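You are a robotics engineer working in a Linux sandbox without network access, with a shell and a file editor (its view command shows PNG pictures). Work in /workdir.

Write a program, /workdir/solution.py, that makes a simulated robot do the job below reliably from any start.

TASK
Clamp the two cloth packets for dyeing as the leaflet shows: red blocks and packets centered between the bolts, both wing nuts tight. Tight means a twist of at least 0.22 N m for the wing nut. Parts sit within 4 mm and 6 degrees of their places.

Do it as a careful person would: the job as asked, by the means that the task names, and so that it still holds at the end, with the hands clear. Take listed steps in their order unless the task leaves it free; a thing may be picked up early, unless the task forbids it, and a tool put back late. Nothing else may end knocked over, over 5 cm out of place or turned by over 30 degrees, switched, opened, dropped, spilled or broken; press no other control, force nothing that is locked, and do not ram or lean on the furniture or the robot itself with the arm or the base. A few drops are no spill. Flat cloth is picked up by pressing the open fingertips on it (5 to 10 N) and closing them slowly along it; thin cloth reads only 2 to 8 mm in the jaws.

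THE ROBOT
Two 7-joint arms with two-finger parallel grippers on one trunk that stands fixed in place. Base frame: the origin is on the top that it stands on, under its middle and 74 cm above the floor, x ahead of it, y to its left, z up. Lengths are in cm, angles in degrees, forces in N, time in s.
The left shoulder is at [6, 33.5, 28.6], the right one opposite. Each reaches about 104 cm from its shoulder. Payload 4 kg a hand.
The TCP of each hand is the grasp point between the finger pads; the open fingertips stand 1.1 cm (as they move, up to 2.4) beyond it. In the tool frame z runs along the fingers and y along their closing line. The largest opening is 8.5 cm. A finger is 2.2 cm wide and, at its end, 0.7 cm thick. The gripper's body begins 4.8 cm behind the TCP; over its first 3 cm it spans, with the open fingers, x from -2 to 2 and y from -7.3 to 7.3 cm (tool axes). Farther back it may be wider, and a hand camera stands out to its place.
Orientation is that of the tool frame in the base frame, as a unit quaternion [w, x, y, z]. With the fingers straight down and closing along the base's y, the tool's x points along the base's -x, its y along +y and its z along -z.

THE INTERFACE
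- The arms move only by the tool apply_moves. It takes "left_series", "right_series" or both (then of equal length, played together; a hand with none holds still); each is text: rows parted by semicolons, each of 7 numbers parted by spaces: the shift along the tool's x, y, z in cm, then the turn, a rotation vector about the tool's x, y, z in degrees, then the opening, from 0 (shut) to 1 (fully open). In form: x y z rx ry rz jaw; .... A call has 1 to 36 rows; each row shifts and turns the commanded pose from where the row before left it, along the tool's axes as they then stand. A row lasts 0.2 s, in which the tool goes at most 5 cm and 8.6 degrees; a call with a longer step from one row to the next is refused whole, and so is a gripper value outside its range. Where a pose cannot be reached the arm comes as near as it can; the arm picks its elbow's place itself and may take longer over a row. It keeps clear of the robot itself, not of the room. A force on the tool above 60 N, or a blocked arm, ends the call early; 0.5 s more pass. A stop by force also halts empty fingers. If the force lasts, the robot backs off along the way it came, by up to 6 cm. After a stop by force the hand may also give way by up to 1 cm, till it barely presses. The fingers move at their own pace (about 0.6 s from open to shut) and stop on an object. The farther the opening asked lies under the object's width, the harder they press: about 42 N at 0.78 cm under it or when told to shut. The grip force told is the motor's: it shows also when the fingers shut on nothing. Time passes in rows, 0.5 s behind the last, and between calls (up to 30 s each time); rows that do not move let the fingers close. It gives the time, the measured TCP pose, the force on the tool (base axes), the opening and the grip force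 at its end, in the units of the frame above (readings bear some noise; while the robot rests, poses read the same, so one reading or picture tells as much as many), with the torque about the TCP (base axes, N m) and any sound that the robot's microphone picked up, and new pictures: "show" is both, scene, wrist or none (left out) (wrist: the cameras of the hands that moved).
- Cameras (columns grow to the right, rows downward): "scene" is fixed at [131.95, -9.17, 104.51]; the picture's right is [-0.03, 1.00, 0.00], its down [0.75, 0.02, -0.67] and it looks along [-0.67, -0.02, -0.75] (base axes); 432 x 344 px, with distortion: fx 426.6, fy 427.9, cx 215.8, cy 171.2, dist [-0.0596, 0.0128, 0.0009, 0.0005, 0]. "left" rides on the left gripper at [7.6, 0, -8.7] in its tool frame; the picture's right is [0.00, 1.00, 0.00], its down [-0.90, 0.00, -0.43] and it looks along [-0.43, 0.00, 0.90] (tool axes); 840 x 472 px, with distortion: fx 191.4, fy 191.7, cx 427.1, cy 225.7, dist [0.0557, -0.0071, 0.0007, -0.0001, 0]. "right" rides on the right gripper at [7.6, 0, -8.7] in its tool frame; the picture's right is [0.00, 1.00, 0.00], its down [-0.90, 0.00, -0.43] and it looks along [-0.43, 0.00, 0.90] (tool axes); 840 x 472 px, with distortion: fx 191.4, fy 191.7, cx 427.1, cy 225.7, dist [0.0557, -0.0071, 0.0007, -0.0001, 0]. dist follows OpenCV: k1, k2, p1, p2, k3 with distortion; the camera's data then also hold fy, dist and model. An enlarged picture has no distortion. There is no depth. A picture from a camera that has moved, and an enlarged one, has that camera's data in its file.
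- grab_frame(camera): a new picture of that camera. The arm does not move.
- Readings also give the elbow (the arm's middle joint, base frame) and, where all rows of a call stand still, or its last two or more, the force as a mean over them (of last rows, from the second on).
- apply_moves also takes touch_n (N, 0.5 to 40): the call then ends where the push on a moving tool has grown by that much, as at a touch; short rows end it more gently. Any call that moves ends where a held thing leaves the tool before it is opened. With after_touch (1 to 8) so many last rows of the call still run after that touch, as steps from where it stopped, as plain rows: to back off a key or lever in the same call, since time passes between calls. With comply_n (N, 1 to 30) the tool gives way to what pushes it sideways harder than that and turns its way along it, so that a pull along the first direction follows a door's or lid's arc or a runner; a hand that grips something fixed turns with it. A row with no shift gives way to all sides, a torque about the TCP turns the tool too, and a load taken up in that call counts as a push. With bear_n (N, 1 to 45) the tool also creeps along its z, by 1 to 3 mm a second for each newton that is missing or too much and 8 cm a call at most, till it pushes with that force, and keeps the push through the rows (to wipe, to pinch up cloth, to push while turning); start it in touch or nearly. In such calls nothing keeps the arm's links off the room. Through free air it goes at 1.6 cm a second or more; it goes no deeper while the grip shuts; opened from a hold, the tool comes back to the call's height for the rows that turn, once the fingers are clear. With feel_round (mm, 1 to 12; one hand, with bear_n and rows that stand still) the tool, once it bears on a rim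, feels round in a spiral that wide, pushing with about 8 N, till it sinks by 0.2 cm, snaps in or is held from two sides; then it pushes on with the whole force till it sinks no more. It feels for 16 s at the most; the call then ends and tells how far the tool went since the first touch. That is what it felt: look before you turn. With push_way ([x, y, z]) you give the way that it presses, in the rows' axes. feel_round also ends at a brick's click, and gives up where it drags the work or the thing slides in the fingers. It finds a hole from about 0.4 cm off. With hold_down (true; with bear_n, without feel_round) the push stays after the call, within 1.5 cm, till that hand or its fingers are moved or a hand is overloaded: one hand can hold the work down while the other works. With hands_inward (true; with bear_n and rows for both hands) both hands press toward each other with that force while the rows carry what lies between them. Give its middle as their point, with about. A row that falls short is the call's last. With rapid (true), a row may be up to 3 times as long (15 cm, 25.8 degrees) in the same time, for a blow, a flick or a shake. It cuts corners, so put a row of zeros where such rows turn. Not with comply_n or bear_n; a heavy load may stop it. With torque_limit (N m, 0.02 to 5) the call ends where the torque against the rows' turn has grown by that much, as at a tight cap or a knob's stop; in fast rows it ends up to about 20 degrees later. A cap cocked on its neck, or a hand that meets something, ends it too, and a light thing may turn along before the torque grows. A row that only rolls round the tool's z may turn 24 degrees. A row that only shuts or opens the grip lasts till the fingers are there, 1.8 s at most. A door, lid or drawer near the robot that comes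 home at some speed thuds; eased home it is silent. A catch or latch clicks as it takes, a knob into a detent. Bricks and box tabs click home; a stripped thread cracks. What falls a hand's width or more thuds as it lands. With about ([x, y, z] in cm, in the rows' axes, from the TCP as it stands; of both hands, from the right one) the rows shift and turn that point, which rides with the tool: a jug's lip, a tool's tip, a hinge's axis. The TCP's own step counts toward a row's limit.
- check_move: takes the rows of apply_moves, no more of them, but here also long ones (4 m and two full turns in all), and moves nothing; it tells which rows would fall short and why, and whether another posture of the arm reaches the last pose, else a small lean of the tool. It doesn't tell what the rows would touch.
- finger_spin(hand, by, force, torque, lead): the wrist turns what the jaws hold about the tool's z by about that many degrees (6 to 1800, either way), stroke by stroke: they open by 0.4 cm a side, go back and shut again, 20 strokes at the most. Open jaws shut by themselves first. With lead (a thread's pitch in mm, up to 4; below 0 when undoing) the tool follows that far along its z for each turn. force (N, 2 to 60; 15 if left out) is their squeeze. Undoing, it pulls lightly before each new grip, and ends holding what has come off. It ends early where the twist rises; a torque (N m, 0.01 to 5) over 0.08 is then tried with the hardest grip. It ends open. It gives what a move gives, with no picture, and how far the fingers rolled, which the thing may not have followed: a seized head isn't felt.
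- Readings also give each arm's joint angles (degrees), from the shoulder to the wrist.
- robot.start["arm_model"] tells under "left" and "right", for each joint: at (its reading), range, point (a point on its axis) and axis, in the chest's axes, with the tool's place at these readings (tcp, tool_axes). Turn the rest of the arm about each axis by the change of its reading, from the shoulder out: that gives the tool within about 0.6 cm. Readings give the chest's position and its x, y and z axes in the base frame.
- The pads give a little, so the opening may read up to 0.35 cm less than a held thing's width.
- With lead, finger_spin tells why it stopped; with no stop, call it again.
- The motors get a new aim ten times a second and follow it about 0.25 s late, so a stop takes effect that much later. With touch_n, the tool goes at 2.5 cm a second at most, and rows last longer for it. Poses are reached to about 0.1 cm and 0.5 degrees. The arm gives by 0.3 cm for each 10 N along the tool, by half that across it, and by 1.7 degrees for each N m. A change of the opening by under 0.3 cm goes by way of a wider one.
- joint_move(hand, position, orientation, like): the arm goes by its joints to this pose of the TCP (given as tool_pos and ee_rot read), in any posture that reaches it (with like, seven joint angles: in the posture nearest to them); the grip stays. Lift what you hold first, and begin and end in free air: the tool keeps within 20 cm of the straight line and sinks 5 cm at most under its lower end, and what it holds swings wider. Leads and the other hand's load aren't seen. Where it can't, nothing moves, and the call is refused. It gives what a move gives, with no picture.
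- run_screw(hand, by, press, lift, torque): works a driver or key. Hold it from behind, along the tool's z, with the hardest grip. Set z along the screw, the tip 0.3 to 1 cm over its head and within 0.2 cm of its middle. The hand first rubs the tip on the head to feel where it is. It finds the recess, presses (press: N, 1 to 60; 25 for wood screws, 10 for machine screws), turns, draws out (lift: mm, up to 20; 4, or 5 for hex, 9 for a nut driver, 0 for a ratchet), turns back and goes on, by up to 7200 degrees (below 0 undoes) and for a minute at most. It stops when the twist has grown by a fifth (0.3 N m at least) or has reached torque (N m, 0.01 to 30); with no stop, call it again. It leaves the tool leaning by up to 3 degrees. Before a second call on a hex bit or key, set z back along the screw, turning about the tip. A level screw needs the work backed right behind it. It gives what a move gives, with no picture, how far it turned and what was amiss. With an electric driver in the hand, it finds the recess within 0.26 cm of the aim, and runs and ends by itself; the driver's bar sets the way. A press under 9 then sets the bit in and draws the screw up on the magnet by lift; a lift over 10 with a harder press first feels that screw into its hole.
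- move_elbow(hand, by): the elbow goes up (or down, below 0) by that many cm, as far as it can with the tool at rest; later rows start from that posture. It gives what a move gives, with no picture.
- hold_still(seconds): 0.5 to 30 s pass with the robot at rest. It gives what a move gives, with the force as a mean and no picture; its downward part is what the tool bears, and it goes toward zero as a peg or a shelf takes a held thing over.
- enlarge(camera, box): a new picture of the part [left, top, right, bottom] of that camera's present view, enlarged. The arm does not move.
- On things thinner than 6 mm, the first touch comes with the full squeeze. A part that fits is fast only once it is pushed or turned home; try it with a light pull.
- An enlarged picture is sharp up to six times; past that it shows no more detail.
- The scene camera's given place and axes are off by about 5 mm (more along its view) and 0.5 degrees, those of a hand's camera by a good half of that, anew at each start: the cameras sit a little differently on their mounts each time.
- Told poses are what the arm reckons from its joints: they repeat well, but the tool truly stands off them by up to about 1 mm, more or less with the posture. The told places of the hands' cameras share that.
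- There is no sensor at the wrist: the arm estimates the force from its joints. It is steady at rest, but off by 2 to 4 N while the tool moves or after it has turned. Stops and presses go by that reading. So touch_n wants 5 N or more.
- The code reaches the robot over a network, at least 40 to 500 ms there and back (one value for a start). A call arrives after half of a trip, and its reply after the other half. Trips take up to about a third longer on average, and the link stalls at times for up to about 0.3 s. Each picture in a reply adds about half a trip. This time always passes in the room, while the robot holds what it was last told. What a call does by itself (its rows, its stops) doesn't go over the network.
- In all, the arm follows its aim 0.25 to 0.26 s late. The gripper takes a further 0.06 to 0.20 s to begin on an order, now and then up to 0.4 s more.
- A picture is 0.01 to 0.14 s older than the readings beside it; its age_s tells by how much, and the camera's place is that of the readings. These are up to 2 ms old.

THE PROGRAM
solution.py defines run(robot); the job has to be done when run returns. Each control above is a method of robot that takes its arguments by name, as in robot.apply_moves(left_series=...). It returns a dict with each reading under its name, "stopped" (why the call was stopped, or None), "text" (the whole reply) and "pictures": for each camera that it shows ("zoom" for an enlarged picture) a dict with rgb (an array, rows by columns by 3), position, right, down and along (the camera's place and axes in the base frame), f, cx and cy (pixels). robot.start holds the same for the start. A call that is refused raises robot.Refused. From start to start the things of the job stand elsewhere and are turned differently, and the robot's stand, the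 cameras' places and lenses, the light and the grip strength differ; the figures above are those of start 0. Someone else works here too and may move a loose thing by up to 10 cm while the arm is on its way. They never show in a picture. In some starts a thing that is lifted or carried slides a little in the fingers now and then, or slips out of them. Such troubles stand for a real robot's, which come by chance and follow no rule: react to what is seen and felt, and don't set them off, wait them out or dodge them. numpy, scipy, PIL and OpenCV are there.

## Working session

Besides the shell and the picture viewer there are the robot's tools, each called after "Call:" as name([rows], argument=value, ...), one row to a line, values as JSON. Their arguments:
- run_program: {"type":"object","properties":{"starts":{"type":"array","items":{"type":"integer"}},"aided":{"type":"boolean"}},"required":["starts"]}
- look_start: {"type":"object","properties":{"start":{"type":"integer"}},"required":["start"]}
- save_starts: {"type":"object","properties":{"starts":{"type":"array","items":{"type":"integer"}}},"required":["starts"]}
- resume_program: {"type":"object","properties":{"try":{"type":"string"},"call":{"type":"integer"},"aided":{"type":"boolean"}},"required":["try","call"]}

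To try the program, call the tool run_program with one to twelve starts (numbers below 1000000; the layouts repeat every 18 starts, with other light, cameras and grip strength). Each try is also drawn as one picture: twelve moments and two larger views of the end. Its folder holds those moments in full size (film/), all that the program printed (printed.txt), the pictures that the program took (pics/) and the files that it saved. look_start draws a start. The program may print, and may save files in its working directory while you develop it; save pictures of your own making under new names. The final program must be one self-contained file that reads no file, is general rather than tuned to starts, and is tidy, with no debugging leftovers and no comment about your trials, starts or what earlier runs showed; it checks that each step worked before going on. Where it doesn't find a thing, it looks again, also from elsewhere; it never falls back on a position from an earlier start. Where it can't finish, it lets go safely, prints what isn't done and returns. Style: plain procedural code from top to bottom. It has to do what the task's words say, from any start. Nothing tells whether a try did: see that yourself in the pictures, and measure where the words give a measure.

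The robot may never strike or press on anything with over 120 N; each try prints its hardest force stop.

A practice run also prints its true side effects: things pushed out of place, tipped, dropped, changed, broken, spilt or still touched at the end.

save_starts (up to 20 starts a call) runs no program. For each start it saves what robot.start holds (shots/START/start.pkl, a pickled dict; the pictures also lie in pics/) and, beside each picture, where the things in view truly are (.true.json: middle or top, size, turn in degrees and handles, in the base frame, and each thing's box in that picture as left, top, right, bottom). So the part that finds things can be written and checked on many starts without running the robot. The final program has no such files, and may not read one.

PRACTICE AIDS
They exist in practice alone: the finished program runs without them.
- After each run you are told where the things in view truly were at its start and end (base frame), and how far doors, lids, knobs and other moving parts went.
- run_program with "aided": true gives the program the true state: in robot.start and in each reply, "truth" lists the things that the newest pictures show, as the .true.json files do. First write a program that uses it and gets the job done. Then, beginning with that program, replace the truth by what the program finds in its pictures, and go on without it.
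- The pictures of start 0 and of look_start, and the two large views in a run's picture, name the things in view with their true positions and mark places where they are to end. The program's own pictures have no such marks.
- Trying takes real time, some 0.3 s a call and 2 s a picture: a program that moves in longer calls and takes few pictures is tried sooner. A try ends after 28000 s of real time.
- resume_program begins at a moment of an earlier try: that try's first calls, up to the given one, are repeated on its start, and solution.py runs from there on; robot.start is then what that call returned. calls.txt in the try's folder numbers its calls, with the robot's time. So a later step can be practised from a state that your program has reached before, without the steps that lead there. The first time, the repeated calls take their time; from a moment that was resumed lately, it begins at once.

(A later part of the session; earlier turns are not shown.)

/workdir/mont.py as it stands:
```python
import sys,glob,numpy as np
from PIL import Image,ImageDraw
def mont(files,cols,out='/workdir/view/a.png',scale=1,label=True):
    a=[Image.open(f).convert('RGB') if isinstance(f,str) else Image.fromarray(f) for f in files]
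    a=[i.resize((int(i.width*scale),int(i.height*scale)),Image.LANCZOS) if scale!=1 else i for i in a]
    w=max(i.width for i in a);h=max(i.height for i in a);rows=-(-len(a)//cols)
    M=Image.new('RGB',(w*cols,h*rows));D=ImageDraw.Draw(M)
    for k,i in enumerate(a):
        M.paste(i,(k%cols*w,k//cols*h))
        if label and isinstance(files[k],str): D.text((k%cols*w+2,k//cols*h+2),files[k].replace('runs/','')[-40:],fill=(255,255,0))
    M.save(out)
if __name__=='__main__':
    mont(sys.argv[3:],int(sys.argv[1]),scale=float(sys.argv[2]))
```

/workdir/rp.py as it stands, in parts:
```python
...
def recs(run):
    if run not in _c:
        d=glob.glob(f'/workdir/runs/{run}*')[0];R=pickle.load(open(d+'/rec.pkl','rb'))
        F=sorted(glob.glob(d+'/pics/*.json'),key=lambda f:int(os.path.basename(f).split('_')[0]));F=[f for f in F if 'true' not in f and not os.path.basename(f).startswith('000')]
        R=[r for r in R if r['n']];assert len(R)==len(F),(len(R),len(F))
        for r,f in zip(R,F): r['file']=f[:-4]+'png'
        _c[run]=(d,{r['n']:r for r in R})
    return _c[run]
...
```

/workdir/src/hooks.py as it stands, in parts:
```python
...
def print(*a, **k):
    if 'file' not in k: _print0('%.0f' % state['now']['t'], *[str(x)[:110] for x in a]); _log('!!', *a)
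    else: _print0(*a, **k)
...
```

View /workdir/runs/017_start0/film.png

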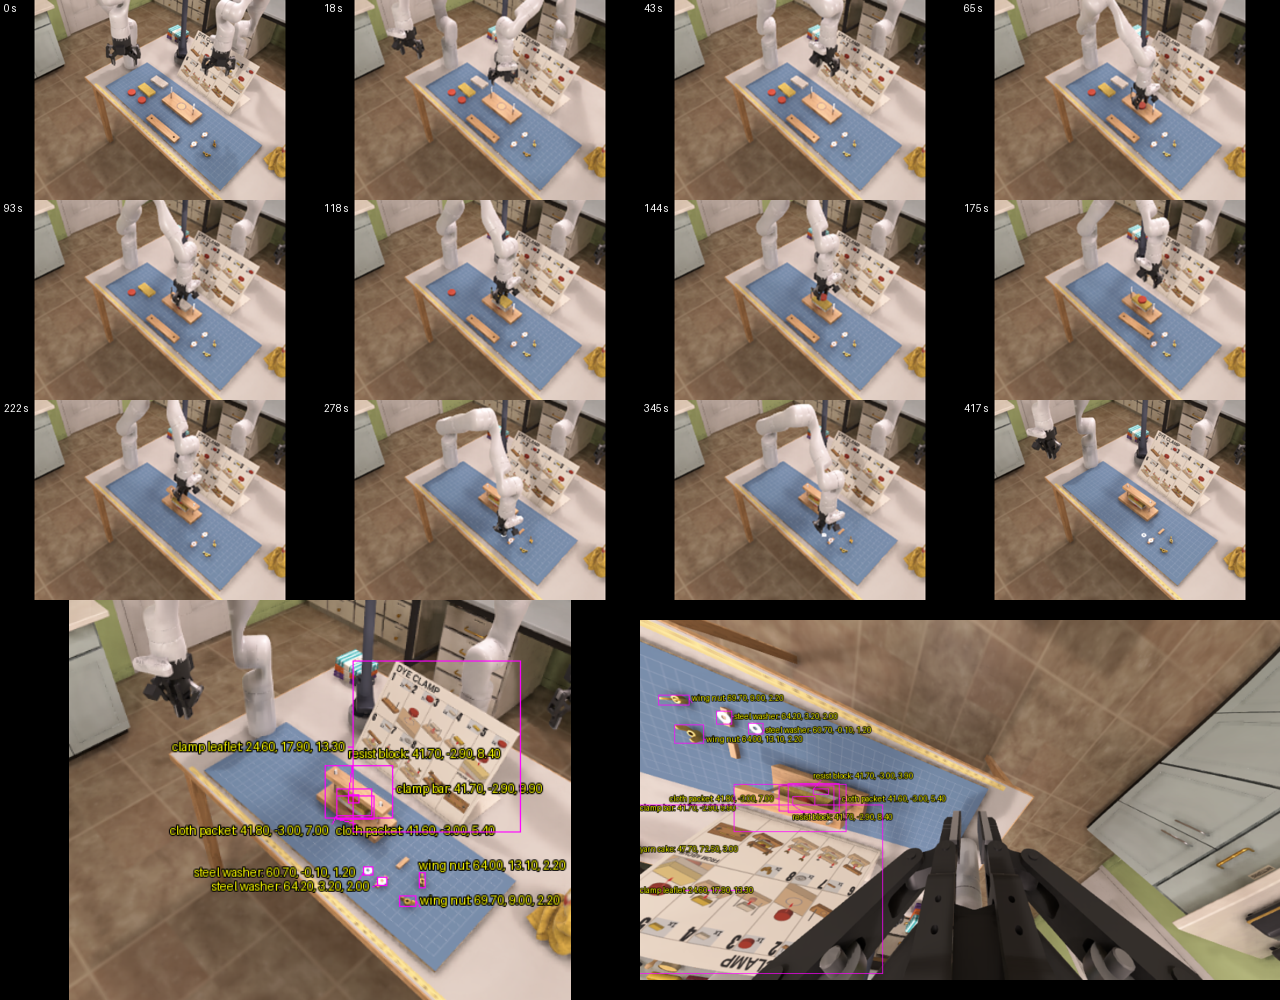

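```bash
cd /workdir; grep -v 'circle' runs/017_start0/log.txt | awk '$1>155 && $1<275' | cut -c1-230
```

```text
 159.9    #81 r 6  D[54.24 -5.02 17.96|h-45.1 t0.3] w 5.96 F [2.4, 0.6, -1.0] Tz -0.18 J7 -57.2  
 159.9 spot (view82 bar [59.64 -10.37 1.10|h45.0 t0.0] 4) -> ([57.14 -10.87 1.10|h45.0 t0.0])  c0.2
 159.9       fit wood share 1.00
 159.9 measure (view82 bar [57.14 -10.87 1.10|h45.0 t0.0]) -> [57.31 -10.90 1.10|h45.8 t0.0] TRUE [57.4, -10.9, 1.9] y46.0 t0 z1.1 c0.0
 162.2    #83 r 6  D[39.86 2.50 17.98|h-45.2 t0.0] w 5.96 F [0.3, -0.8, 0.2] Tz -0.26 J7 -71.6  
 162.2 fix_base (view84) -> True [43.36 -1.03 1.10|h44.6 t0.0] TRUE [43.5, -1.1, 6.4] y45.0 t0 z1.1 c0.0
 162.2 plan_grasp (right bar [57.31 -10.90 1.10|h45.8 t0.0] view82) -> (D[57.31 -10.90 3.38|h45.8 t0.0] 6.00)  c0.1
 166.2    #85 r 15  D[57.40 -10.87 6.84|h46.0 t0.1] w 5.96 F [-0.6, -0.9, 1.4] Tz -0.19 J7 31.2  
 166.2         truth mp bar(57.0 -9.4 1.9 y47.0 t0)
 166.2         truth mp bar(56.7 -8.2 1.9 y47.0 t0)
 166.2       fit wood share 0.09
 166.2 measure (view86 bar [57.31 -10.90 1.10|h45.8 t0.0]) -> None TRUE [56.7, -8.2, 1.9] y47.0 t0 z1.1 c0.0
 166.2 !! Trying again: the bar is no longer where it was
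 166.2 == let_go ()
 167.7    #87 r 3  D[57.29 -10.87 18.00|h46.0 t0.0] w 5.96 F [0.0, 0.0, -0.7] Tz -0.33 J7 29.8  
 167.7         truth mp bar(55.4 -4.2 1.9 y50.0 t0)
 167.7 let_go () -> None  c0.0
 167.7 spot (view88 bar [46.64 -3.62 1.10|h44.4 t0.0] 48) -> ([55.14 -4.12 1.10|h50.0 t0.0])  c1.8
 173.0    #89 r 13  D[49.38 0.79 17.95|h-40.1 t0.2] w 5.96 F [-0.2, -1.6, 0.8] Tz -0.2 J7 -60.4  
 173.0 spot (view90 bar [55.14 -4.12 1.10|h50.0 t0.0] 4) -> ([55.39 -4.12 1.10|h50.0 t0.0])  c0.3
 173.0       fit wood share 1.00
 173.0 measure (view90 bar [55.39 -4.12 1.10|h50.0 t0.0]) -> [55.30 -4.21 1.10|h49.2 t0.0] TRUE [55.4, -4.2, 1.9] y50.0 t0 z1.1 c0.0
 175.1    #91 r 5  D[39.84 2.51 17.99|h-45.2 t0.2] w 5.96 F [1.0, 0.9, 0.6] Tz -0.24 J7 -71.2  
 175.1 fix_base (view92) -> True [43.38 -1.04 1.10|h44.6 t0.0] TRUE [43.5, -1.1, 6.4] y45.0 t0 z1.1 c0.1
 175.1 plan_grasp (right bar [55.30 -4.21 1.10|h49.2 t0.0] view90) -> (D[55.30 -4.21 3.38|h49.2 t0.0] 6.00)  c0.1
 179.4    #93 r 16  D[55.35 -4.17 6.81|h49.2 t0.1] w 5.96 F [0.3, -0.9, 0.7] Tz -0.18 J7 26.7  
 179.4       fit wood share 0.99
 179.4 measure (view94 bar [55.30 -4.21 1.10|h49.2 t0.0]) -> [55.29 -4.17 1.10|h49.1 t0.0] TRUE [55.4, -4.2, 1.9] y50.0 t0 z1.1 c0.0
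 182.2    #95 r 9 {'touch_n': 8} D[55.30 -4.19 3.37|h49.2 t0.2] w 5.96 F [0.7, -1.7, -1.4] Tz 0.09 J7 27.8  
 183.6    #96 r 2  D[55.33 -4.17 3.44|h49.2 t0.2] w 4.0 F [0.7, -1.3, -1.1] Tz 0.03 J7 27.7  
 183.6         truth mp bar(55.4 -4.1 1.9 y49.0 t0)
 185.6    #97 r 3  D[55.36 -4.15 7.25|h49.2 t0.3] w 0.0 F [0.4, -0.2, 0.0] Tz -0.05 J7 27.0 stopped in row 3 (right hand): the held thing left the tool; the commanded pose is now the measured one 
 185.6         truth mp bar(55.4 -4.3 1.9 y50.0 t0)
 185.6 !! Trying again: a move was stopped: stopped in row 3 (right hand): the held thing left the tool; the commanded pose is now the measured one
 185.6 == let_go ()
 187.1    #98 r 2  D[55.36 -4.15 7.25|h49.2 t0.3] w 1.48 F [0.4, -0.2, -0.1] Tz 0.01 J7 27.0  
 188.4    #99 r 3  D[55.29 -4.20 18.04|h49.2 t0.3] w 1.48 F [1.4, 0.3, -0.8] Tz -0.15 J7 25.2  
 188.4 let_go () -> None  c0.0
 188.4 spot (view100 bar [46.64 -3.62 1.10|h44.4 t0.0] 48) -> ([55.14 -4.37 1.10|h50.0 t0.0])  c1.6
 193.5    #101 r 13  D[49.26 0.53 18.00|h-39.9 t0.5] w 1.48 F [1.7, 1.0, -0.2] Tz -0.04 J7 -60.2  
 193.5 spot (view102 bar [55.14 -4.37 1.10|h50.0 t0.0] 4) -> ([55.39 -4.12 1.10|h50.0 t0.0])  c0.3
 193.5       fit wood share 1.00
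 193.5 measure (view102 bar [55.39 -4.12 1.10|h50.0 t0.0]) -> [55.29 -4.29 1.10|h49.4 t0.0] TRUE [55.4, -4.3, 1.9] y50.0 t0 z1.1 c0.0
 195.7    #103 r 5  D[39.83 2.53 18.02|h-45.3 t0.4] w 1.48 F [1.4, -0.5, -0.8] Tz -0.09 J7 -72.1  
 195.7 fix_base (view104) -> True [43.40 -1.05 1.10|h44.6 t0.0] TRUE [43.5, -1.1, 6.4] y45.0 t0 z1.1 c0.0
 195.7 plan_grasp (right bar [55.29 -4.29 1.10|h49.4 t0.0] view102) -> (D[55.29 -4.29 3.38|h49.4 t0.0] 6.00)  c0.1
 199.9    #105 r 16  D[55.33 -4.27 6.89|h49.3 t0.1] w 6.04 F [0.6, -0.3, -1.0] Tz -0.13 J7 26.7  
 199.9       fit wood share 0.93
 199.9 measure (view106 bar [55.29 -4.29 1.10|h49.4 t0.0]) -> [55.26 -4.22 1.10|h49.3 t0.0] TRUE [55.4, -4.3, 1.9] y50.0 t0 z1.1 c0.0
 202.6    #107 r 9 {'touch_n': 8} D[55.32 -4.30 3.33|h49.3 t0.2] w 6.04 F [-0.3, 0.3, 0.1] Tz 0.24 J7 27.0  
 204.0    #108 r 2  D[55.33 -4.30 3.44|h49.3 t0.1] w 4.0 F [0.0, 0.5, -0.7] Tz 0.02 J7 26.9  
 205.3    #109 r 3  D[55.29 -4.30 7.32|h49.3 t0.1] w 4.0 F [0.4, 1.4, -1.0] Tz -0.11 J7 27.1  
 205.3         truth mp bar(55.3 -4.2 5.8 y50.0 t0)
 205.3 pick (right bar [55.29 -4.29 1.10|h49.4 t0.0] view102) -> D[-0.02 0.00 2.34|h0.0 t0.0]  c0.2
 205.3 == place (right bar 9.10 0)
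 208.5    #110 r 13  D[46.18 -3.83 15.36|h44.7 t0.2] w 4.0 F [0.8, 1.8, -0.9] Tz 0.14 J7 17.1  
 208.5         truth mp bar(46.2 -3.8 13.8 y45.0 t0)
 208.5       fit rgb share 0.92
 208.5 measure_held (view111 bar [46.17 -3.84 13.02|h44.7 t0.2]) -> [46.11 -3.75 12.96|h44.5 t0.2] d [ 0.02  0.11 -0.06 -0.   -0.   -0.19] TRUE [46.2, -3.8, 13.8] y45.0 t0 z13.0 c0.1
 208.5 fix_bolt (view111 1) -> True [43.38 -1.00 1.10|h44.6 t0.0] TRUE [43.5, -1.1, 6.4] y45.0 t0 z1.1 c0.0
 210.3    #112 r 4  D[43.40 -1.09 14.76|h44.7 t0.2] w 4.0 F [-1.3, 2.2, 0.0] Tz 0.12 J7 12.5  
 210.3         truth mp bar(43.5 -1.0 13.2 y45.0 t0)
 211.1    #113 r 1  D[43.50 -1.11 14.86|h44.7 t0.2] w 4.0 F [-1.6, 2.5, -0.1] Tz 0.05 J7 12.6  
 211.1         truth mp bar(43.5 -1.1 13.3 y45.0 t0)
 211.9    #114 r 1  D[43.50 -1.04 14.74|h45.2 t0.2] w 4.0 F [-1.0, 2.2, 0.1] Tz 0.07 J7 12.9  
 212.8    #115 r 1  D[43.38 -1.00 14.85|h44.7 t0.2] w 4.0 F [-1.2, 1.8, 0.2] Tz 0.05 J7 12.3  
 212.8         truth mp bar(43.4 -1.0 13.3 y45.0 t0)
 213.6    #116 r 1  D[43.51 -1.10 14.80|h44.7 t0.2] w 4.0 F [-1.7, 2.1, 0.2] Tz 0.06 J7 12.6  
 213.6         truth mp bar(43.6 -1.1 13.3 y45.0 t0)
 214.4    #117 r 1  D[43.50 -1.11 14.78|h44.7 t0.2] w 4.0 F [-1.7, 2.0, 0.2] Tz 0.1 J7 12.6  
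 214.4         truth mp bar(43.5 -1.1 13.2 y45.0 t0)
 221.9    #118 r 33 {'touch_n': 8} D[43.48 -1.05 11.40|h44.7 t0.2] w 4.0 F [2.5, -1.9, 0.9] Tz 0.07 J7 13.0 stopped in row 33 (right hand): the force on the tool changed by as much as was asked; the commanded pose now lies on the 
 221.9         truth  block(43.5 -1.0 8.4 y74.0 t0) mp bar(43.5 -1.0 9.9 y45.0 t0)
 223.3    #119 r 2  D[43.46 -1.09 11.38|h45.1 t0.2] w 5.4 F [3.1, -1.6, -0.4] Tz -0.12 J7 13.3  
 223.3 place (right bar 9.10 0) -> None  c0.2
 227.2    #120 r 16  D[39.81 2.53 17.93|h-45.2 t0.1] w 5.4 F [0.8, -0.6, 0.6] Tz -0.03 J7 -72.6  
 227.2 fix_base (view121) -> True [43.38 -1.05 1.10|h44.6 t0.0] TRUE [43.5, -1.1, 6.4] y45.0 t0 z1.1 c0.1
 227.2       fit rgb share 0.59
 227.2 find_on_clamp (right bar 9.10 0) -> [43.40 -1.01 9.10|h45.1 t0.0]  c0.2
 227.2 install (bar 9.10 0) -> None  c8.8
 227.2 == install (washer 10.70 1)
 227.2 spot (view122 washer [46.64 -3.62 1.10|h44.4 t0.0] 48) -> ([60.94 10.58 1.10|h0.0 t0.0] [66.74 4.78 1.10|h0.0 t0.0])  c0.6
 231.7    #123 r 13  D[55.00 5.75 18.02|h38.4 t0.1] w 5.4 F [2.5, -2.3, -1.5] Tz 0.0 J7 6.4  
 231.7 spot (view124 washer [60.94 10.58 1.10|h0.0 t0.0] 4) -> ([60.34 10.28 1.10|h0.0 t0.0])  c0.0
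 231.7 measure (view124 washer [60.34 10.28 1.90|h0.0 t0.0]) -> [60.36 10.27 1.90|h0.0 t0.0] TRUE [60.5, 10.2, 2.0] y45.0 t0 z1.9 c0.0
 231.7 plan_grasp (right washer [60.36 10.27 1.90|h0.0 t0.0] view124) -> (D[60.36 10.27 3.83|h-10.0 t0.0] 4.00)  c0.4
 235.2    #125 r 10  D[60.43 10.19 7.40|h-10.0 t0.0] w 4.0 F [2.4, -2.2, -1.1] Tz 0.02 J7 -41.6  
 235.2 measure (view126 washer [60.36 10.27 1.90|h0.0 t0.0]) -> [60.37 10.29 1.90|h0.0 t0.0] TRUE [60.5, 10.2, 2.0] y45.0 t0 z1.9 c0.0
 236.3    #127 r 1  D[60.31 10.30 7.28|h-10.0 t0.0] w 4.0 F [2.2, -1.9, -0.9] Tz 0.05 J7 -41.7  
 238.7    #128 r 9 {'touch_n': 8} D[60.33 10.28 3.82|h-10.0 t0.0] w 4.0 F [-1.9, 0.1, 1.1] Tz 0.0 J7 -41.3  
 239.9    #129 r 2  D[60.42 10.34 3.91|h-12.4 t0.3] w 2.81 F [-0.3, 1.7, 0.4] Tz -1.42 J7 -43.5  
 241.7    #130 r 3  D[59.74 9.80 3.99|h-15.1 t1.7] w 2.6 F [-0.5, 0.1, 1.0] Tz -1.35 J7 -45.6 stopped in row 3 (right hand): the arm was blocked; the commanded pose is now the measured one ['stops so far: 1']
 241.7         truth  block(42.8 -1.7 8.4 y75.0 t0)  block(42.9 -1.8 3.9 y90.0 t0) mp bar(42.9 -1.7 9.9 y46.0 t0) ng nut(65.3 14.0 2.2 y-179.0 t0) ng nut(71.0 9.8 2.2 y65.0 t0) p base(42.8 -1.8 6.4 y45.0 t0) packet(42.8 -1.8 5.4 y
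 241.7 !! Trying again: a move was stopped: stopped in row 3 (right hand): the arm was blocked; the commanded pose is now the measured one
 241.7 == let_go ()
 241.7 == set_down (right)
 243.3    #131 r 5  D[59.65 9.85 18.11|h-12.8 t1.7] w 2.24 F [0.0, 0.9, -0.7] Tz 0.07 J7 -47.1  ['stops so far: 1']
 243.3         truth  block(41.7 -3.0 3.9 y90.0 t0)  block(41.7 -2.9 8.4 y75.0 t0) mp bar(41.7 -2.9 9.9 y47.0 t0) ng nut(64.0 13.1 2.2 y-178.0 t0) ng nut(69.7 9.0 2.2 y66.0 t0) p base(41.7 -3.0 6.4 y46.0 t0) packet(41.6 -3.0 5.4 y
 243.3         truth washer(59.8 9.8 16.1 y56.0 t2)
 246.2    #133 r 10  D[60.48 -0.03 6.10|h-12.6 t0.2] w 2.2 F [-0.5, 1.4, 2.3] Tz -0.09 J7 -32.2  ['stops so far: 1']
 246.2         truth washer(60.7 -0.2 4.3 y55.0 t4)
 250.2    #134 r 19 {'touch_n': 6} D[60.41 -0.12 3.53|h-12.6 t0.2] w 2.2 F [-1.2, -1.0, 1.2] Tz 0.19 J7 -31.9 stopped in row 16 (right hand): the force on the tool changed by as much as was asked; the commanded pose now lies on th
 250.2         truth washer(60.6 -0.2 1.7 y55.0 t3)
 251.6    #135 r 2  D[60.41 -0.12 3.52|h-12.6 t0.2] w 4.4 F [-0.6, -0.7, 0.1] Tz 0.13 J7 -31.9  ['stops so far: 1']
 251.6         truth washer(60.6 -0.2 1.2 y55.0 t0)
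 253.0    #136 r 4  D[60.43 -0.08 18.00|h-12.7 t0.3] w 4.4 F [0.3, -0.4, -0.3] Tz 0.1 J7 -34.9  ['stops so far: 1']
 253.0 set_down (right) -> [60.38 -0.05 1.10|h-12.8 t0.0]  c0.1
 253.8    #137 r 1  D[60.43 -0.08 18.01|h-12.6 t0.2] w 4.4 F [0.1, -0.7, 0.2] Tz 0.09 J7 -34.8  ['stops so far: 1']
 253.8 let_go () -> [60.38 -0.05 1.10|h-12.8 t0.0]  c0.1
 256.1    #138 r 8  D[53.87 -3.95 18.00|h31.4 t0.2] w 4.4 F [-1.2, 1.1, -1.3] Tz 0.04 J7 7.0  ['stops so far: 1']
 256.1 spot (view139 washer [60.38 -0.05 1.10|h-12.8 t0.0] 4) -> ([60.58 -0.25 1.10|h0.0 t0.0] [64.28 3.25 1.10|h0.0 t0.0])  c0.0
 256.1 measure (view139 washer [60.58 -0.25 1.10|h0.0 t0.0]) -> [60.58 -0.22 1.10|h0.0 t0.0] TRUE [60.6, -0.2, 1.2] y55.0 t0 z1.1 c0.0
 256.1 plan_grasp (right washer [60.58 -0.22 1.10|h0.0 t0.0] view139) -> (D[60.58 -0.22 3.48|h30.0 t0.0] 4.00)  c0.4
 258.6    #140 r 6  D[60.62 -0.14 7.05|h30.0 t0.2] w 4.0 F [-0.5, -0.3, -0.3] Tz -0.05 J7 5.2  ['stops so far: 1']
 258.6 measure (view141 washer [60.58 -0.22 1.10|h0.0 t0.0]) -> [60.54 -0.19 1.10|h0.0 t0.0] TRUE [60.6, -0.2, 1.2] y55.0 t0 z1.1 c0.0
 259.7    #142 r 1  D[60.60 -0.26 6.96|h30.0 t0.2] w 4.0 F [-1.2, -0.3, -1.3] Tz 0.07 J7 5.3  ['stops so far: 1']
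 262.1    #143 r 9 {'touch_n': 8} D[60.53 -0.27 3.38|h30.0 t0.2] w 4.0 F [1.6, 0.5, -0.4] Tz 0.14 J7 5.5  ['stops so far: 1']
 263.6    #144 r 2  D[60.64 -0.21 3.69|h30.0 t0.3] w 0.0 F [1.5, 1.1, 4.5] Tz 0.01 J7 5.5  ['stops so far: 1']
 263.6         truth washer(60.6 -0.1 1.2 y53.0 t0)
 263.6 !! Trying again: the fingers did not close well on the washer
 263.6 == let_go ()
 265.2    #145 r 2  D[60.63 -0.23 3.73|h30.0 t0.2] w 1.48 F [0.9, 0.3, 1.3] Tz -0.06 J7 5.5  ['stops so far: 1']
 267.4    #146 r 4  D[60.55 -0.22 17.95|h30.0 t0.2] w 1.48 F [0.4, 0.1, 0.6] Tz 0.08 J7 3.7  ['stops so far: 1']
 267.4 let_go () -> None  c0.0
 267.4 spot (view147 washer [46.64 -3.62 1.10|h44.4 t0.0] 48) -> ([60.54 -0.02 1.10|h0.0 t0.0] [64.04 3.18 1.10|h0.0 t0.0] [34.44 -14.12 1.10|h0.0 t0.0])  c0.7
 270.5    #148 r 4  D[54.04 -3.88 17.98|h31.3 t0.2] w 1.48 F [0.7, 1.4, -0.5] Tz -0.09 J7 5.6  ['stops so far: 1']
 270.5 spot (view149 washer [60.54 -0.02 1.10|h0.0 t0.0] 4) -> ([60.54 -0.12 1.10|h0.0 t0.0] [64.24 3.28 1.10|h0.0 t0.0])  c0.0
 270.5 measure (view149 washer [60.54 -0.12 1.10|h0.0 t0.0]) -> [60.56 -0.11 1.10|h0.0 t0.0] TRUE [60.6, -0.1, 1.2] y53.0 t0 z1.1 c0.0
 270.5 plan_grasp (right washer [60.56 -0.11 1.10|h0.0 t0.0] view149) -> (D[60.56 -0.11 3.48|h30.0 t0.0] 4.00)  c0.4
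 273.1    #150 r 6  D[60.64 0.01 7.01|h30.0 t0.1] w 4.0 F [1.8, -1.0, -0.7] Tz -0.08 J7 4.8  ['stops so far: 1']
 273.1 measure (view151 washer [60.56 -0.11 1.10|h0.0 t0.0]) -> [60.51 -0.07 1.10|h0.0 t0.0] TRUE [60.6, -0.1, 1.2] y53.0 t0 z1.1 c0.0
 274.2    #152 r 1  D[60.53 -0.16 6.98|h30.0 t0.1] w 4.0 F [1.7, -0.4, -1.1] Tz -0.05 J7 4.9  ['stops so far: 1']
```

```bash
cd /workdir; grep -v 'circle' runs/017_start4/log.txt | awk '$1>258 && $1<340' | cut -c1-200 | grep -v 'spot\|fit'
```

```text
 259.7    #120 r 16  D[46.32 -4.99 17.95|h0.2 t0.3] w 5.41 F [0.4, 1.3, -1.7] Tz -0.2 J7 -42.7  
 259.7 fix_base (view121) -> True [51.42 -4.90 1.10|h90.2 t0.0] TRUE [51.5, -5.0, 6.4] y90.0 t0 z1.1 c0.1
 259.7 find_on_clamp (right bar 9.10 0) -> [51.50 -4.84 9.10|h90.3 t0.0]  c0.2
 259.7 install (bar 9.10 0) -> None  c9.7
 259.7 == install (washer 10.70 1)
 264.0    #123 r 8  D[49.92 10.40 17.91|h44.7 t0.1] w 5.41 F [0.8, 0.1, -2.5] Tz -0.13 J7 -10.3  
 264.0 measure (view124 washer [55.42 15.12 1.90|h0.0 t0.0]) -> [55.40 15.11 1.90|h0.0 t0.0] TRUE [55.5, 15.0, 2.0] y90.0 t0 z1.9 c0.0
 264.0 plan_grasp (right washer [55.40 15.11 1.90|h0.0 t0.0] view124) -> (D[55.40 15.11 3.83|h30.0 t0.0] 4.00)  c0.3
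 267.1    #125 r 6  D[55.30 14.98 7.22|h30.1 t0.3] w 4.0 F [0.0, -0.2, -1.6] Tz -0.14 J7 -20.5  
 267.1 measure (view126 washer [55.40 15.11 1.90|h0.0 t0.0]) -> [55.37 15.09 1.90|h0.0 t0.0] TRUE [55.5, 15.0, 2.0] y90.0 t0 z1.9 c0.0
 268.7    #127 r 1  D[55.36 15.13 7.39|h30.2 t0.2] w 4.0 F [0.7, -0.6, -1.4] Tz -0.16 J7 -20.4  
 271.3    #128 r 9 {'touch_n': 8} D[55.36 15.12 3.74|h30.2 t0.3] w 4.0 F [0.0, 0.5, 0.1] Tz -0.18 J7 -21.5  
 272.9    #129 r 2  D[55.46 15.04 3.83|h27.8 t0.2] w 2.47 F [0.6, -1.3, 0.2] Tz -1.11 J7 -23.7  
 274.9    #130 r 3  D[54.58 14.83 3.89|h26.0 t2.0] w 2.37 F [0.1, -0.3, -0.8] Tz -0.95 J7 -25.1 stopped in row 3 (right hand): the arm was blocked; the commanded pose is now the measured one ['stops s
 274.9         truth  block(50.8 -5.3 3.9 y-171.0 t0)  block(50.8 -5.2 8.4 y121.0 t0) mp bar(50.9 -5.2 9.9 y91.0 t0) ng nut(52.5 23.0 2.2 y10.0 t0) ng nut(62.4 22.9 2.2 y111.0 t0) p base(50.9 -5.3 6.4
 274.9 !! Trying again: a move was stopped: stopped in row 3 (right hand): the arm was blocked; the commanded pose is now the measured one
 274.9 == let_go ()
 274.9 == set_down (right)
 276.7    #131 r 5  D[54.40 14.81 17.39|h27.9 t2.4] w 2.21 F [-0.4, 1.1, -4.6] Tz -0.09 J7 -20.6  ['stops so far: 1']
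 276.7         truth  block(49.4 -6.7 3.9 y-169.0 t0)  block(49.4 -6.6 8.4 y123.0 t0) mp bar(49.5 -6.6 9.9 y93.0 t0) ng nut(50.1 21.7 2.2 y12.0 t0) ng nut(60.0 21.9 2.2 y113.0 t0) p base(49.5 -6.7 6.4
 276.7         truth washer(54.5 14.7 16.1 y96.0 t6)
 280.3    #133 r 11  D[43.49 20.31 6.65|h29.7 t0.2] w 2.21 F [-0.4, 1.5, 1.0] Tz -0.22 J7 -34.5  ['stops so far: 1']
 280.3         truth washer(43.5 20.3 4.6 y98.0 t8)
 285.1    #134 r 19 {'touch_n': 6} D[43.43 20.29 3.51|h29.7 t0.1] w 2.21 F [-0.1, -1.0, 0.4] Tz 0.0 J7 -34.8 stopped in row 19 (right hand): the force on the tool changed by as much as was asked; the 
 285.1         truth washer(43.4 20.3 1.5 y98.0 t8)
 287.0    #135 r 2  D[43.44 20.31 3.51|h29.7 t0.1] w 4.45 F [0.4, -0.2, -0.3] Tz 0.02 J7 -34.8  ['stops so far: 1']
 287.0         truth washer(43.5 20.3 1.2 y98.0 t0)
 288.6    #136 r 4  D[43.40 20.24 18.06|h29.7 t0.2] w 4.45 F [-0.7, 0.0, 0.0] Tz 0.09 J7 -32.2  ['stops so far: 1']
 288.6 set_down (right) -> [43.42 20.60 1.10|h27.9 t0.0]  c0.1
 289.6    #137 r 1  D[43.46 20.25 17.97|h29.7 t0.1] w 4.45 F [-0.8, 0.2, 0.7] Tz 0.1 J7 -32.2  ['stops so far: 1']
 289.6 let_go () -> [43.42 20.60 1.10|h27.9 t0.0]  c0.1
 291.7    #138 r 6  D[39.49 14.24 17.99|h56.8 t0.3] w 4.45 F [0.3, -0.9, 1.0] Tz 0.06 J7 -10.6  ['stops so far: 1']
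 291.7 measure (view139 washer [43.42 20.40 1.10|h0.0 t0.0]) -> [43.37 20.39 1.10|h0.0 t0.0] TRUE [43.5, 20.3, 1.2] y98.0 t0 z1.1 c0.0
 291.7 plan_grasp (right washer [43.37 20.39 1.10|h0.0 t0.0] view139) -> (D[43.37 20.39 3.48|h60.0 t0.0] 4.00)  c0.2
 294.5    #140 r 6  D[43.40 20.43 7.03|h61.6 t0.3] w 4.03 F [0.4, 0.3, -0.6] Tz 0.07 J7 -5.4  ['stops so far: 1']
 294.5 measure (view141 washer [43.37 20.39 1.10|h0.0 t0.0]) -> [43.37 20.36 1.10|h0.0 t0.0] TRUE [43.5, 20.3, 1.2] y98.0 t0 z1.1 c0.0
 296.1    #142 r 1  D[43.36 20.38 6.98|h60.6 t0.1] w 4.03 F [0.6, 0.2, -0.4] Tz 0.15 J7 -6.4  ['stops so far: 1']
 298.7    #143 r 9 {'touch_n': 8} D[43.34 20.35 3.39|h60.6 t0.1] w 4.03 F [-0.3, -0.2, 0.6] Tz -0.06 J7 -6.8  ['stops so far: 1']
 300.4    #144 r 2  D[43.41 20.39 3.69|h60.6 t0.3] w 0.0 F [-0.3, -0.1, 4.5] Tz 0.03 J7 -6.8  ['stops so far: 1']
 300.4 !! Trying again: the fingers did not close well on the washer
 300.4 == let_go ()
 301.8    #145 r 2  D[43.47 20.33 3.71|h60.5 t0.3] w 1.48 F [0.4, -1.1, 5.7] Tz -0.05 J7 -6.9  ['stops so far: 1']
 303.4    #146 r 4  D[43.35 20.32 17.96|h60.6 t0.1] w 1.48 F [-0.2, 0.2, 0.1] Tz -0.09 J7 -3.7  ['stops so far: 1']
 303.4 let_go () -> None  c0.0
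 310.4    #148 r 20  D[40.83 -45.52 33.04|h-18.2 t0.3] w 1.48 F [-0.2, 0.1, -0.8] Tz -0.22 J7 2.2  ['stops so far: 1']
 314.6    #149 l 13  D[53.50 16.20 17.98|h-20.0 t0.2] w 8.53 F [6.9, 3.3, 1.9] Tz 0.13 J7 -3.9  ['stops so far: 1']
 314.6 measure (view150 washer [60.32 13.92 1.90|h0.0 t0.0]) -> [60.37 13.88 1.90|h0.0 t0.0] TRUE [60.3, 13.9, 2.0] y93.0 t0 z1.9 c0.0
 314.6 plan_grasp (left washer [60.37 13.88 1.90|h0.0 t0.0] view150) -> (D[60.37 13.88 3.83|h-20.0 t0.0] 4.00)  c0.4
 317.6    #151 l 6  D[60.37 13.94 7.40|h-20.0 t0.2] w 3.95 F [7.2, 0.4, 1.9] Tz 0.23 J7 -3.9  ['stops so far: 1']
 317.6 measure (view152 washer [60.37 13.88 1.90|h0.0 t0.0]) -> [60.35 13.86 1.90|h0.0 t0.0] TRUE [60.3, 13.9, 2.0] y93.0 t0 z1.9 c0.0
 320.8    #153 l 9 {'touch_n': 8} D[60.33 13.96 3.76|h-20.0 t0.2] w 3.95 F [0.8, 0.3, 0.0] Tz 0.16 J7 -4.1  ['stops so far: 1']
 322.4    #154 l 2  D[60.36 13.97 3.82|h-18.9 t0.2] w 2.21 F [0.7, 0.6, 0.0] Tz 0.53 J7 -5.0  ['stops so far: 1']
 322.4         truth washer(60.3 13.9 2.0 y94.0 t0)
 324.6    #155 l 3  D[60.30 13.92 6.76|h-19.9 t0.2] w 2.21 F [-0.6, -0.1, -0.5] Tz 0.12 J7 -3.9  ['stops so far: 1']
 324.6         truth  block(49.1 -6.6 3.9 y-169.0 t0)  block(49.1 -6.6 8.4 y123.0 t0) mp bar(49.2 -6.6 9.9 y93.0 t0) ng nut(49.7 21.8 2.2 y13.0 t0) ng nut(59.5 22.0 2.2 y113.0 t0) p base(49.2 -6.6 6.4
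 324.6 pick (left washer [60.37 13.88 1.90|h0.0 t0.0] view150) -> D[0.03 0.00 1.92|h0.0 t0.0]  c0.5
 324.6 == place (left washer 10.70 1)
 329.4    #156 l 16  D[48.06 5.38 14.87|h-33.8 t0.4] w 2.21 F [-0.6, -0.3, -1.5] Tz 0.11 J7 -5.9  ['stops so far: 1']
 329.4         truth washer(48.0 5.3 13.1 y79.0 t0)
 329.4         truth washer(48.0 5.3 13.0 y79.0 t0)
 329.4 measure_held (view157 washer [48.09 5.37 12.95|h-33.8 t0.4]) -> [47.90 5.38 12.73|h-33.8 t0.3] d [-0.16 -0.11 -0.22 -0.16 -0.16 -0.  ] TRUE [48.0, 5.3, 13.0] y79.0 t0 z12.9 c0.1
 329.4 fix_bolt (view157 1) -> False [51.42 -4.90 1.10|h90.2 t0.0] TRUE [49.2, -6.6, 6.4] y93.0 t0 z1.1 c0.1
 329.4 !! Trying again: the bolt is no longer where it was
 329.4 == let_go ()
 329.4 == set_down (left)
 331.3    #158 l 2  D[48.00 5.39 17.97|h-33.8 t0.4] w 2.21 F [-0.2, 1.1, -1.7] Tz 0.0 J7 -5.4  ['stops so far: 1']
 331.3         truth washer(48.0 5.4 16.2 y79.0 t0)
 331.3         truth washer(48.0 5.3 16.1 y79.0 t0)
 334.7    #160 l 10  D[62.63 4.10 6.27|h-33.8 t0.4] w 2.21 F [-0.9, 0.2, -0.5] Tz -0.11 J7 2.0  ['stops so far: 1']
 334.7         truth washer(62.6 4.0 4.5 y79.0 t0)
 339.1    #161 l 19 {'touch_n': 6} D[62.55 4.09 3.53|h-33.8 t0.4] w 2.21 F [-0.7, 0.2, 1.3] Tz 0.11 J7 1.8 stopped in row 18 (left hand): the force on the tool changed by as much as was asked; the com
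 339.1         truth washer(62.5 4.0 1.7 y79.0 t0)
```

```bash
cd /workdir; cat runs/017_start9/log.txt | awk '$1>215 && $1<240' | cut -c1-200 | grep -v 'spot\|fit'; python3 - <<'E'
from rp import *
for run,t in (('017_start4',329),('017_start9',239)):
    d,R=recs(run)
    print([(n,r['now']['t']) for n,r in R.items() if abs(r['now']['t']-t)<2])
E
```

```text
 215.1    #104 l 33 {'touch_n': 8} D[47.15 2.63 11.91|h44.9 t0.3] w 4.12 F [-1.6, 0.0, 0.9] Tz 0.02 J7 -96.8 stopped in row 32 (left hand): the force on the tool changed by as much as was asked; the c
 215.1         truth  block(46.9 2.7 8.4 y75.0 t1) mp bar(47.1 2.5 10.1 y-135.0 t7) packet(47.0 2.6 5.4 y45.0 t0) packet(47.1 2.6 7.0 y45.0 t0) washer(69.6 8.1 2.0 y45.0 t0)
 216.4    #105 l 2  D[47.06 2.61 11.78|h44.9 t0.3] w 5.4 F [-0.9, 0.5, -0.5] Tz -0.08 J7 -96.9  
 216.4         truth  block(46.9 2.7 8.4 y75.0 t0) mp bar(47.1 2.5 9.9 y-135.0 t0)
 216.4 place (left bar 9.10 0) -> None  c0.2
 220.4    #106 l 16  D[43.49 6.16 17.86|h-45.1 t0.2] w 5.4 F [0.0, 0.9, 0.4] Tz -0.07 J7 -18.2  
 220.4       circle view107 0.31 [52.68 8.23 11.80|h44.9 t0.0]
 220.4       circle view107 0.31 [41.35 -3.05 11.80|h44.9 t0.0]
 220.4 fix_base (view107) -> True [47.01 2.59 1.10|h44.9 t0.0] TRUE [47.0, 2.5, 6.4] y45.0 t0 z1.1 c0.1
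 220.4 find_on_clamp (left bar 9.10 0) -> [47.04 2.67 9.10|h44.7 t0.0]  c0.2
 220.4 install (bar 9.10 0) -> None  c3.9
 220.4 == install (washer 10.70 1)
 223.8    #109 l 6  D[57.31 16.74 17.94|h-17.9 t0.2] w 5.4 F [-1.3, -0.1, 0.6] Tz 0.04 J7 -20.9  
 223.8       circle view110 1.2 [63.99 13.90 2.10|h0.0 t0.0]
 223.8 measure (view110 washer [63.98 13.86 1.90|h0.0 t0.0]) -> [63.99 13.90 1.90|h0.0 t0.0] TRUE [64.0, 13.8, 2.0] y45.0 t0 z1.9 c0.0
 223.8 plan_grasp (left washer [63.99 13.90 1.90|h0.0 t0.0] view110) -> (D[63.99 13.90 3.83|h-20.0 t0.0] 4.00)  c0.4
 226.6    #111 l 6  D[63.88 13.82 7.35|h-20.0 t0.2] w 4.01 F [-0.6, 1.1, -0.8] Tz -0.01 J7 -19.0  
 226.6       circle view112 1.2 [64.01 13.93 2.10|h0.0 t0.0]
 226.6 measure (view112 washer [63.99 13.90 1.90|h0.0 t0.0]) -> [64.01 13.93 1.90|h0.0 t0.0] TRUE [64.0, 13.8, 2.0] y45.0 t0 z1.9 c0.0
 228.0    #113 l 1  D[64.06 14.06 7.32|h-19.9 t0.3] w 4.01 F [-1.1, -0.3, -0.2] Tz -0.04 J7 -18.7  
 228.9    #114 l 1  D[63.96 13.80 7.27|h-20.0 t0.3] w 4.01 F [-0.5, 0.4, 0.0] Tz -0.07 J7 -18.9  
 229.8    #115 l 1  D[63.97 13.88 7.29|h-20.0 t0.3] w 4.01 F [-0.4, 0.6, 0.4] Tz -0.05 J7 -18.9  
 232.3    #116 l 9 {'touch_n': 8} D[63.95 13.95 3.87|h-20.0 t0.2] w 4.01 F [-0.3, -0.1, 1.1] Tz 0.02 J7 -19.6  
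 233.8    #117 l 2  D[63.93 13.89 3.90|h-21.7 t0.3] w 2.24 F [-0.9, -1.7, 0.3] Tz -0.86 J7 -18.2  
 233.8         truth ng nut(68.9 17.8 2.2 y-154.0 t0)
 235.2    #118 l 3  D[63.59 14.08 6.11|h-21.8 t1.0] w 2.2 F [-1.8, 0.8, -18.7] Tz -0.99 J7 -16.9  
 235.2         truth  block(46.4 2.6 9.9 y76.0 t2) mp bar(46.6 2.5 11.3 y-134.0 t2) ng nut(68.5 18.0 4.5 y-153.0 t2) ng nut(74.9 14.1 4.6 y65.0 t2) p base(46.6 2.5 7.9 y45.0 t2) packet(46.6 2.7 6.9 y4
 235.2 pick (left washer [63.99 13.90 1.90|h0.0 t0.0] view110) -> D[0.04 0.00 2.00|h0.0 t0.0]  c0.5
 235.2 == place (left washer 10.70 1)
 239.3    #119 l 17  D[49.46 9.58 15.55|h-26.4 t1.2] w 2.2 F [0.7, -1.1, -0.5] Tz 0.07 J7 -27.3  
 239.3         truth  block(45.0 -4.0 8.4 y74.0 t0) mp bar(45.4 -3.8 9.9 y-137.0 t0) ng nut(67.6 10.4 2.2 y-156.0 t0) ng nut(73.8 6.1 2.2 y63.0 t0) p base(45.4 -3.8 6.4 y43.0 t0) packet(45.1 -4.1 5.4 
 239.3         truth washer(49.6 9.6 13.6 y41.0 t1)
 239.3       circle view120 1.2 [49.54 9.69 13.75|h-26.4 t1.2]
 239.3 measure_held (view120 washer [49.54 9.55 13.55|h-26.4 t1.2]) -> [49.09 9.89 12.93|h-26.3 t1.1] d [-0.56  0.11 -0.61  0.87  1.44  0.  ] TRUE [49.6, 9.6, 13.6] y41.0 t1 z13.5 c0.1
 239.3       circle view120 0.31 None
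 239.3 fix_bolt (view120 1) -> False [47.01 2.59 1.10|h44.9 t0.0] TRUE [45.4, -3.8, 6.4] y43.0 t0 z1.1 c0.1
 239.3 !! Trying again: the bolt is no longer where it was
 239.3 == let_go ()
 239.3 == set_down (left)
[(157, 329.4)]
[(120, 239.3), (122, 240.8)]
```

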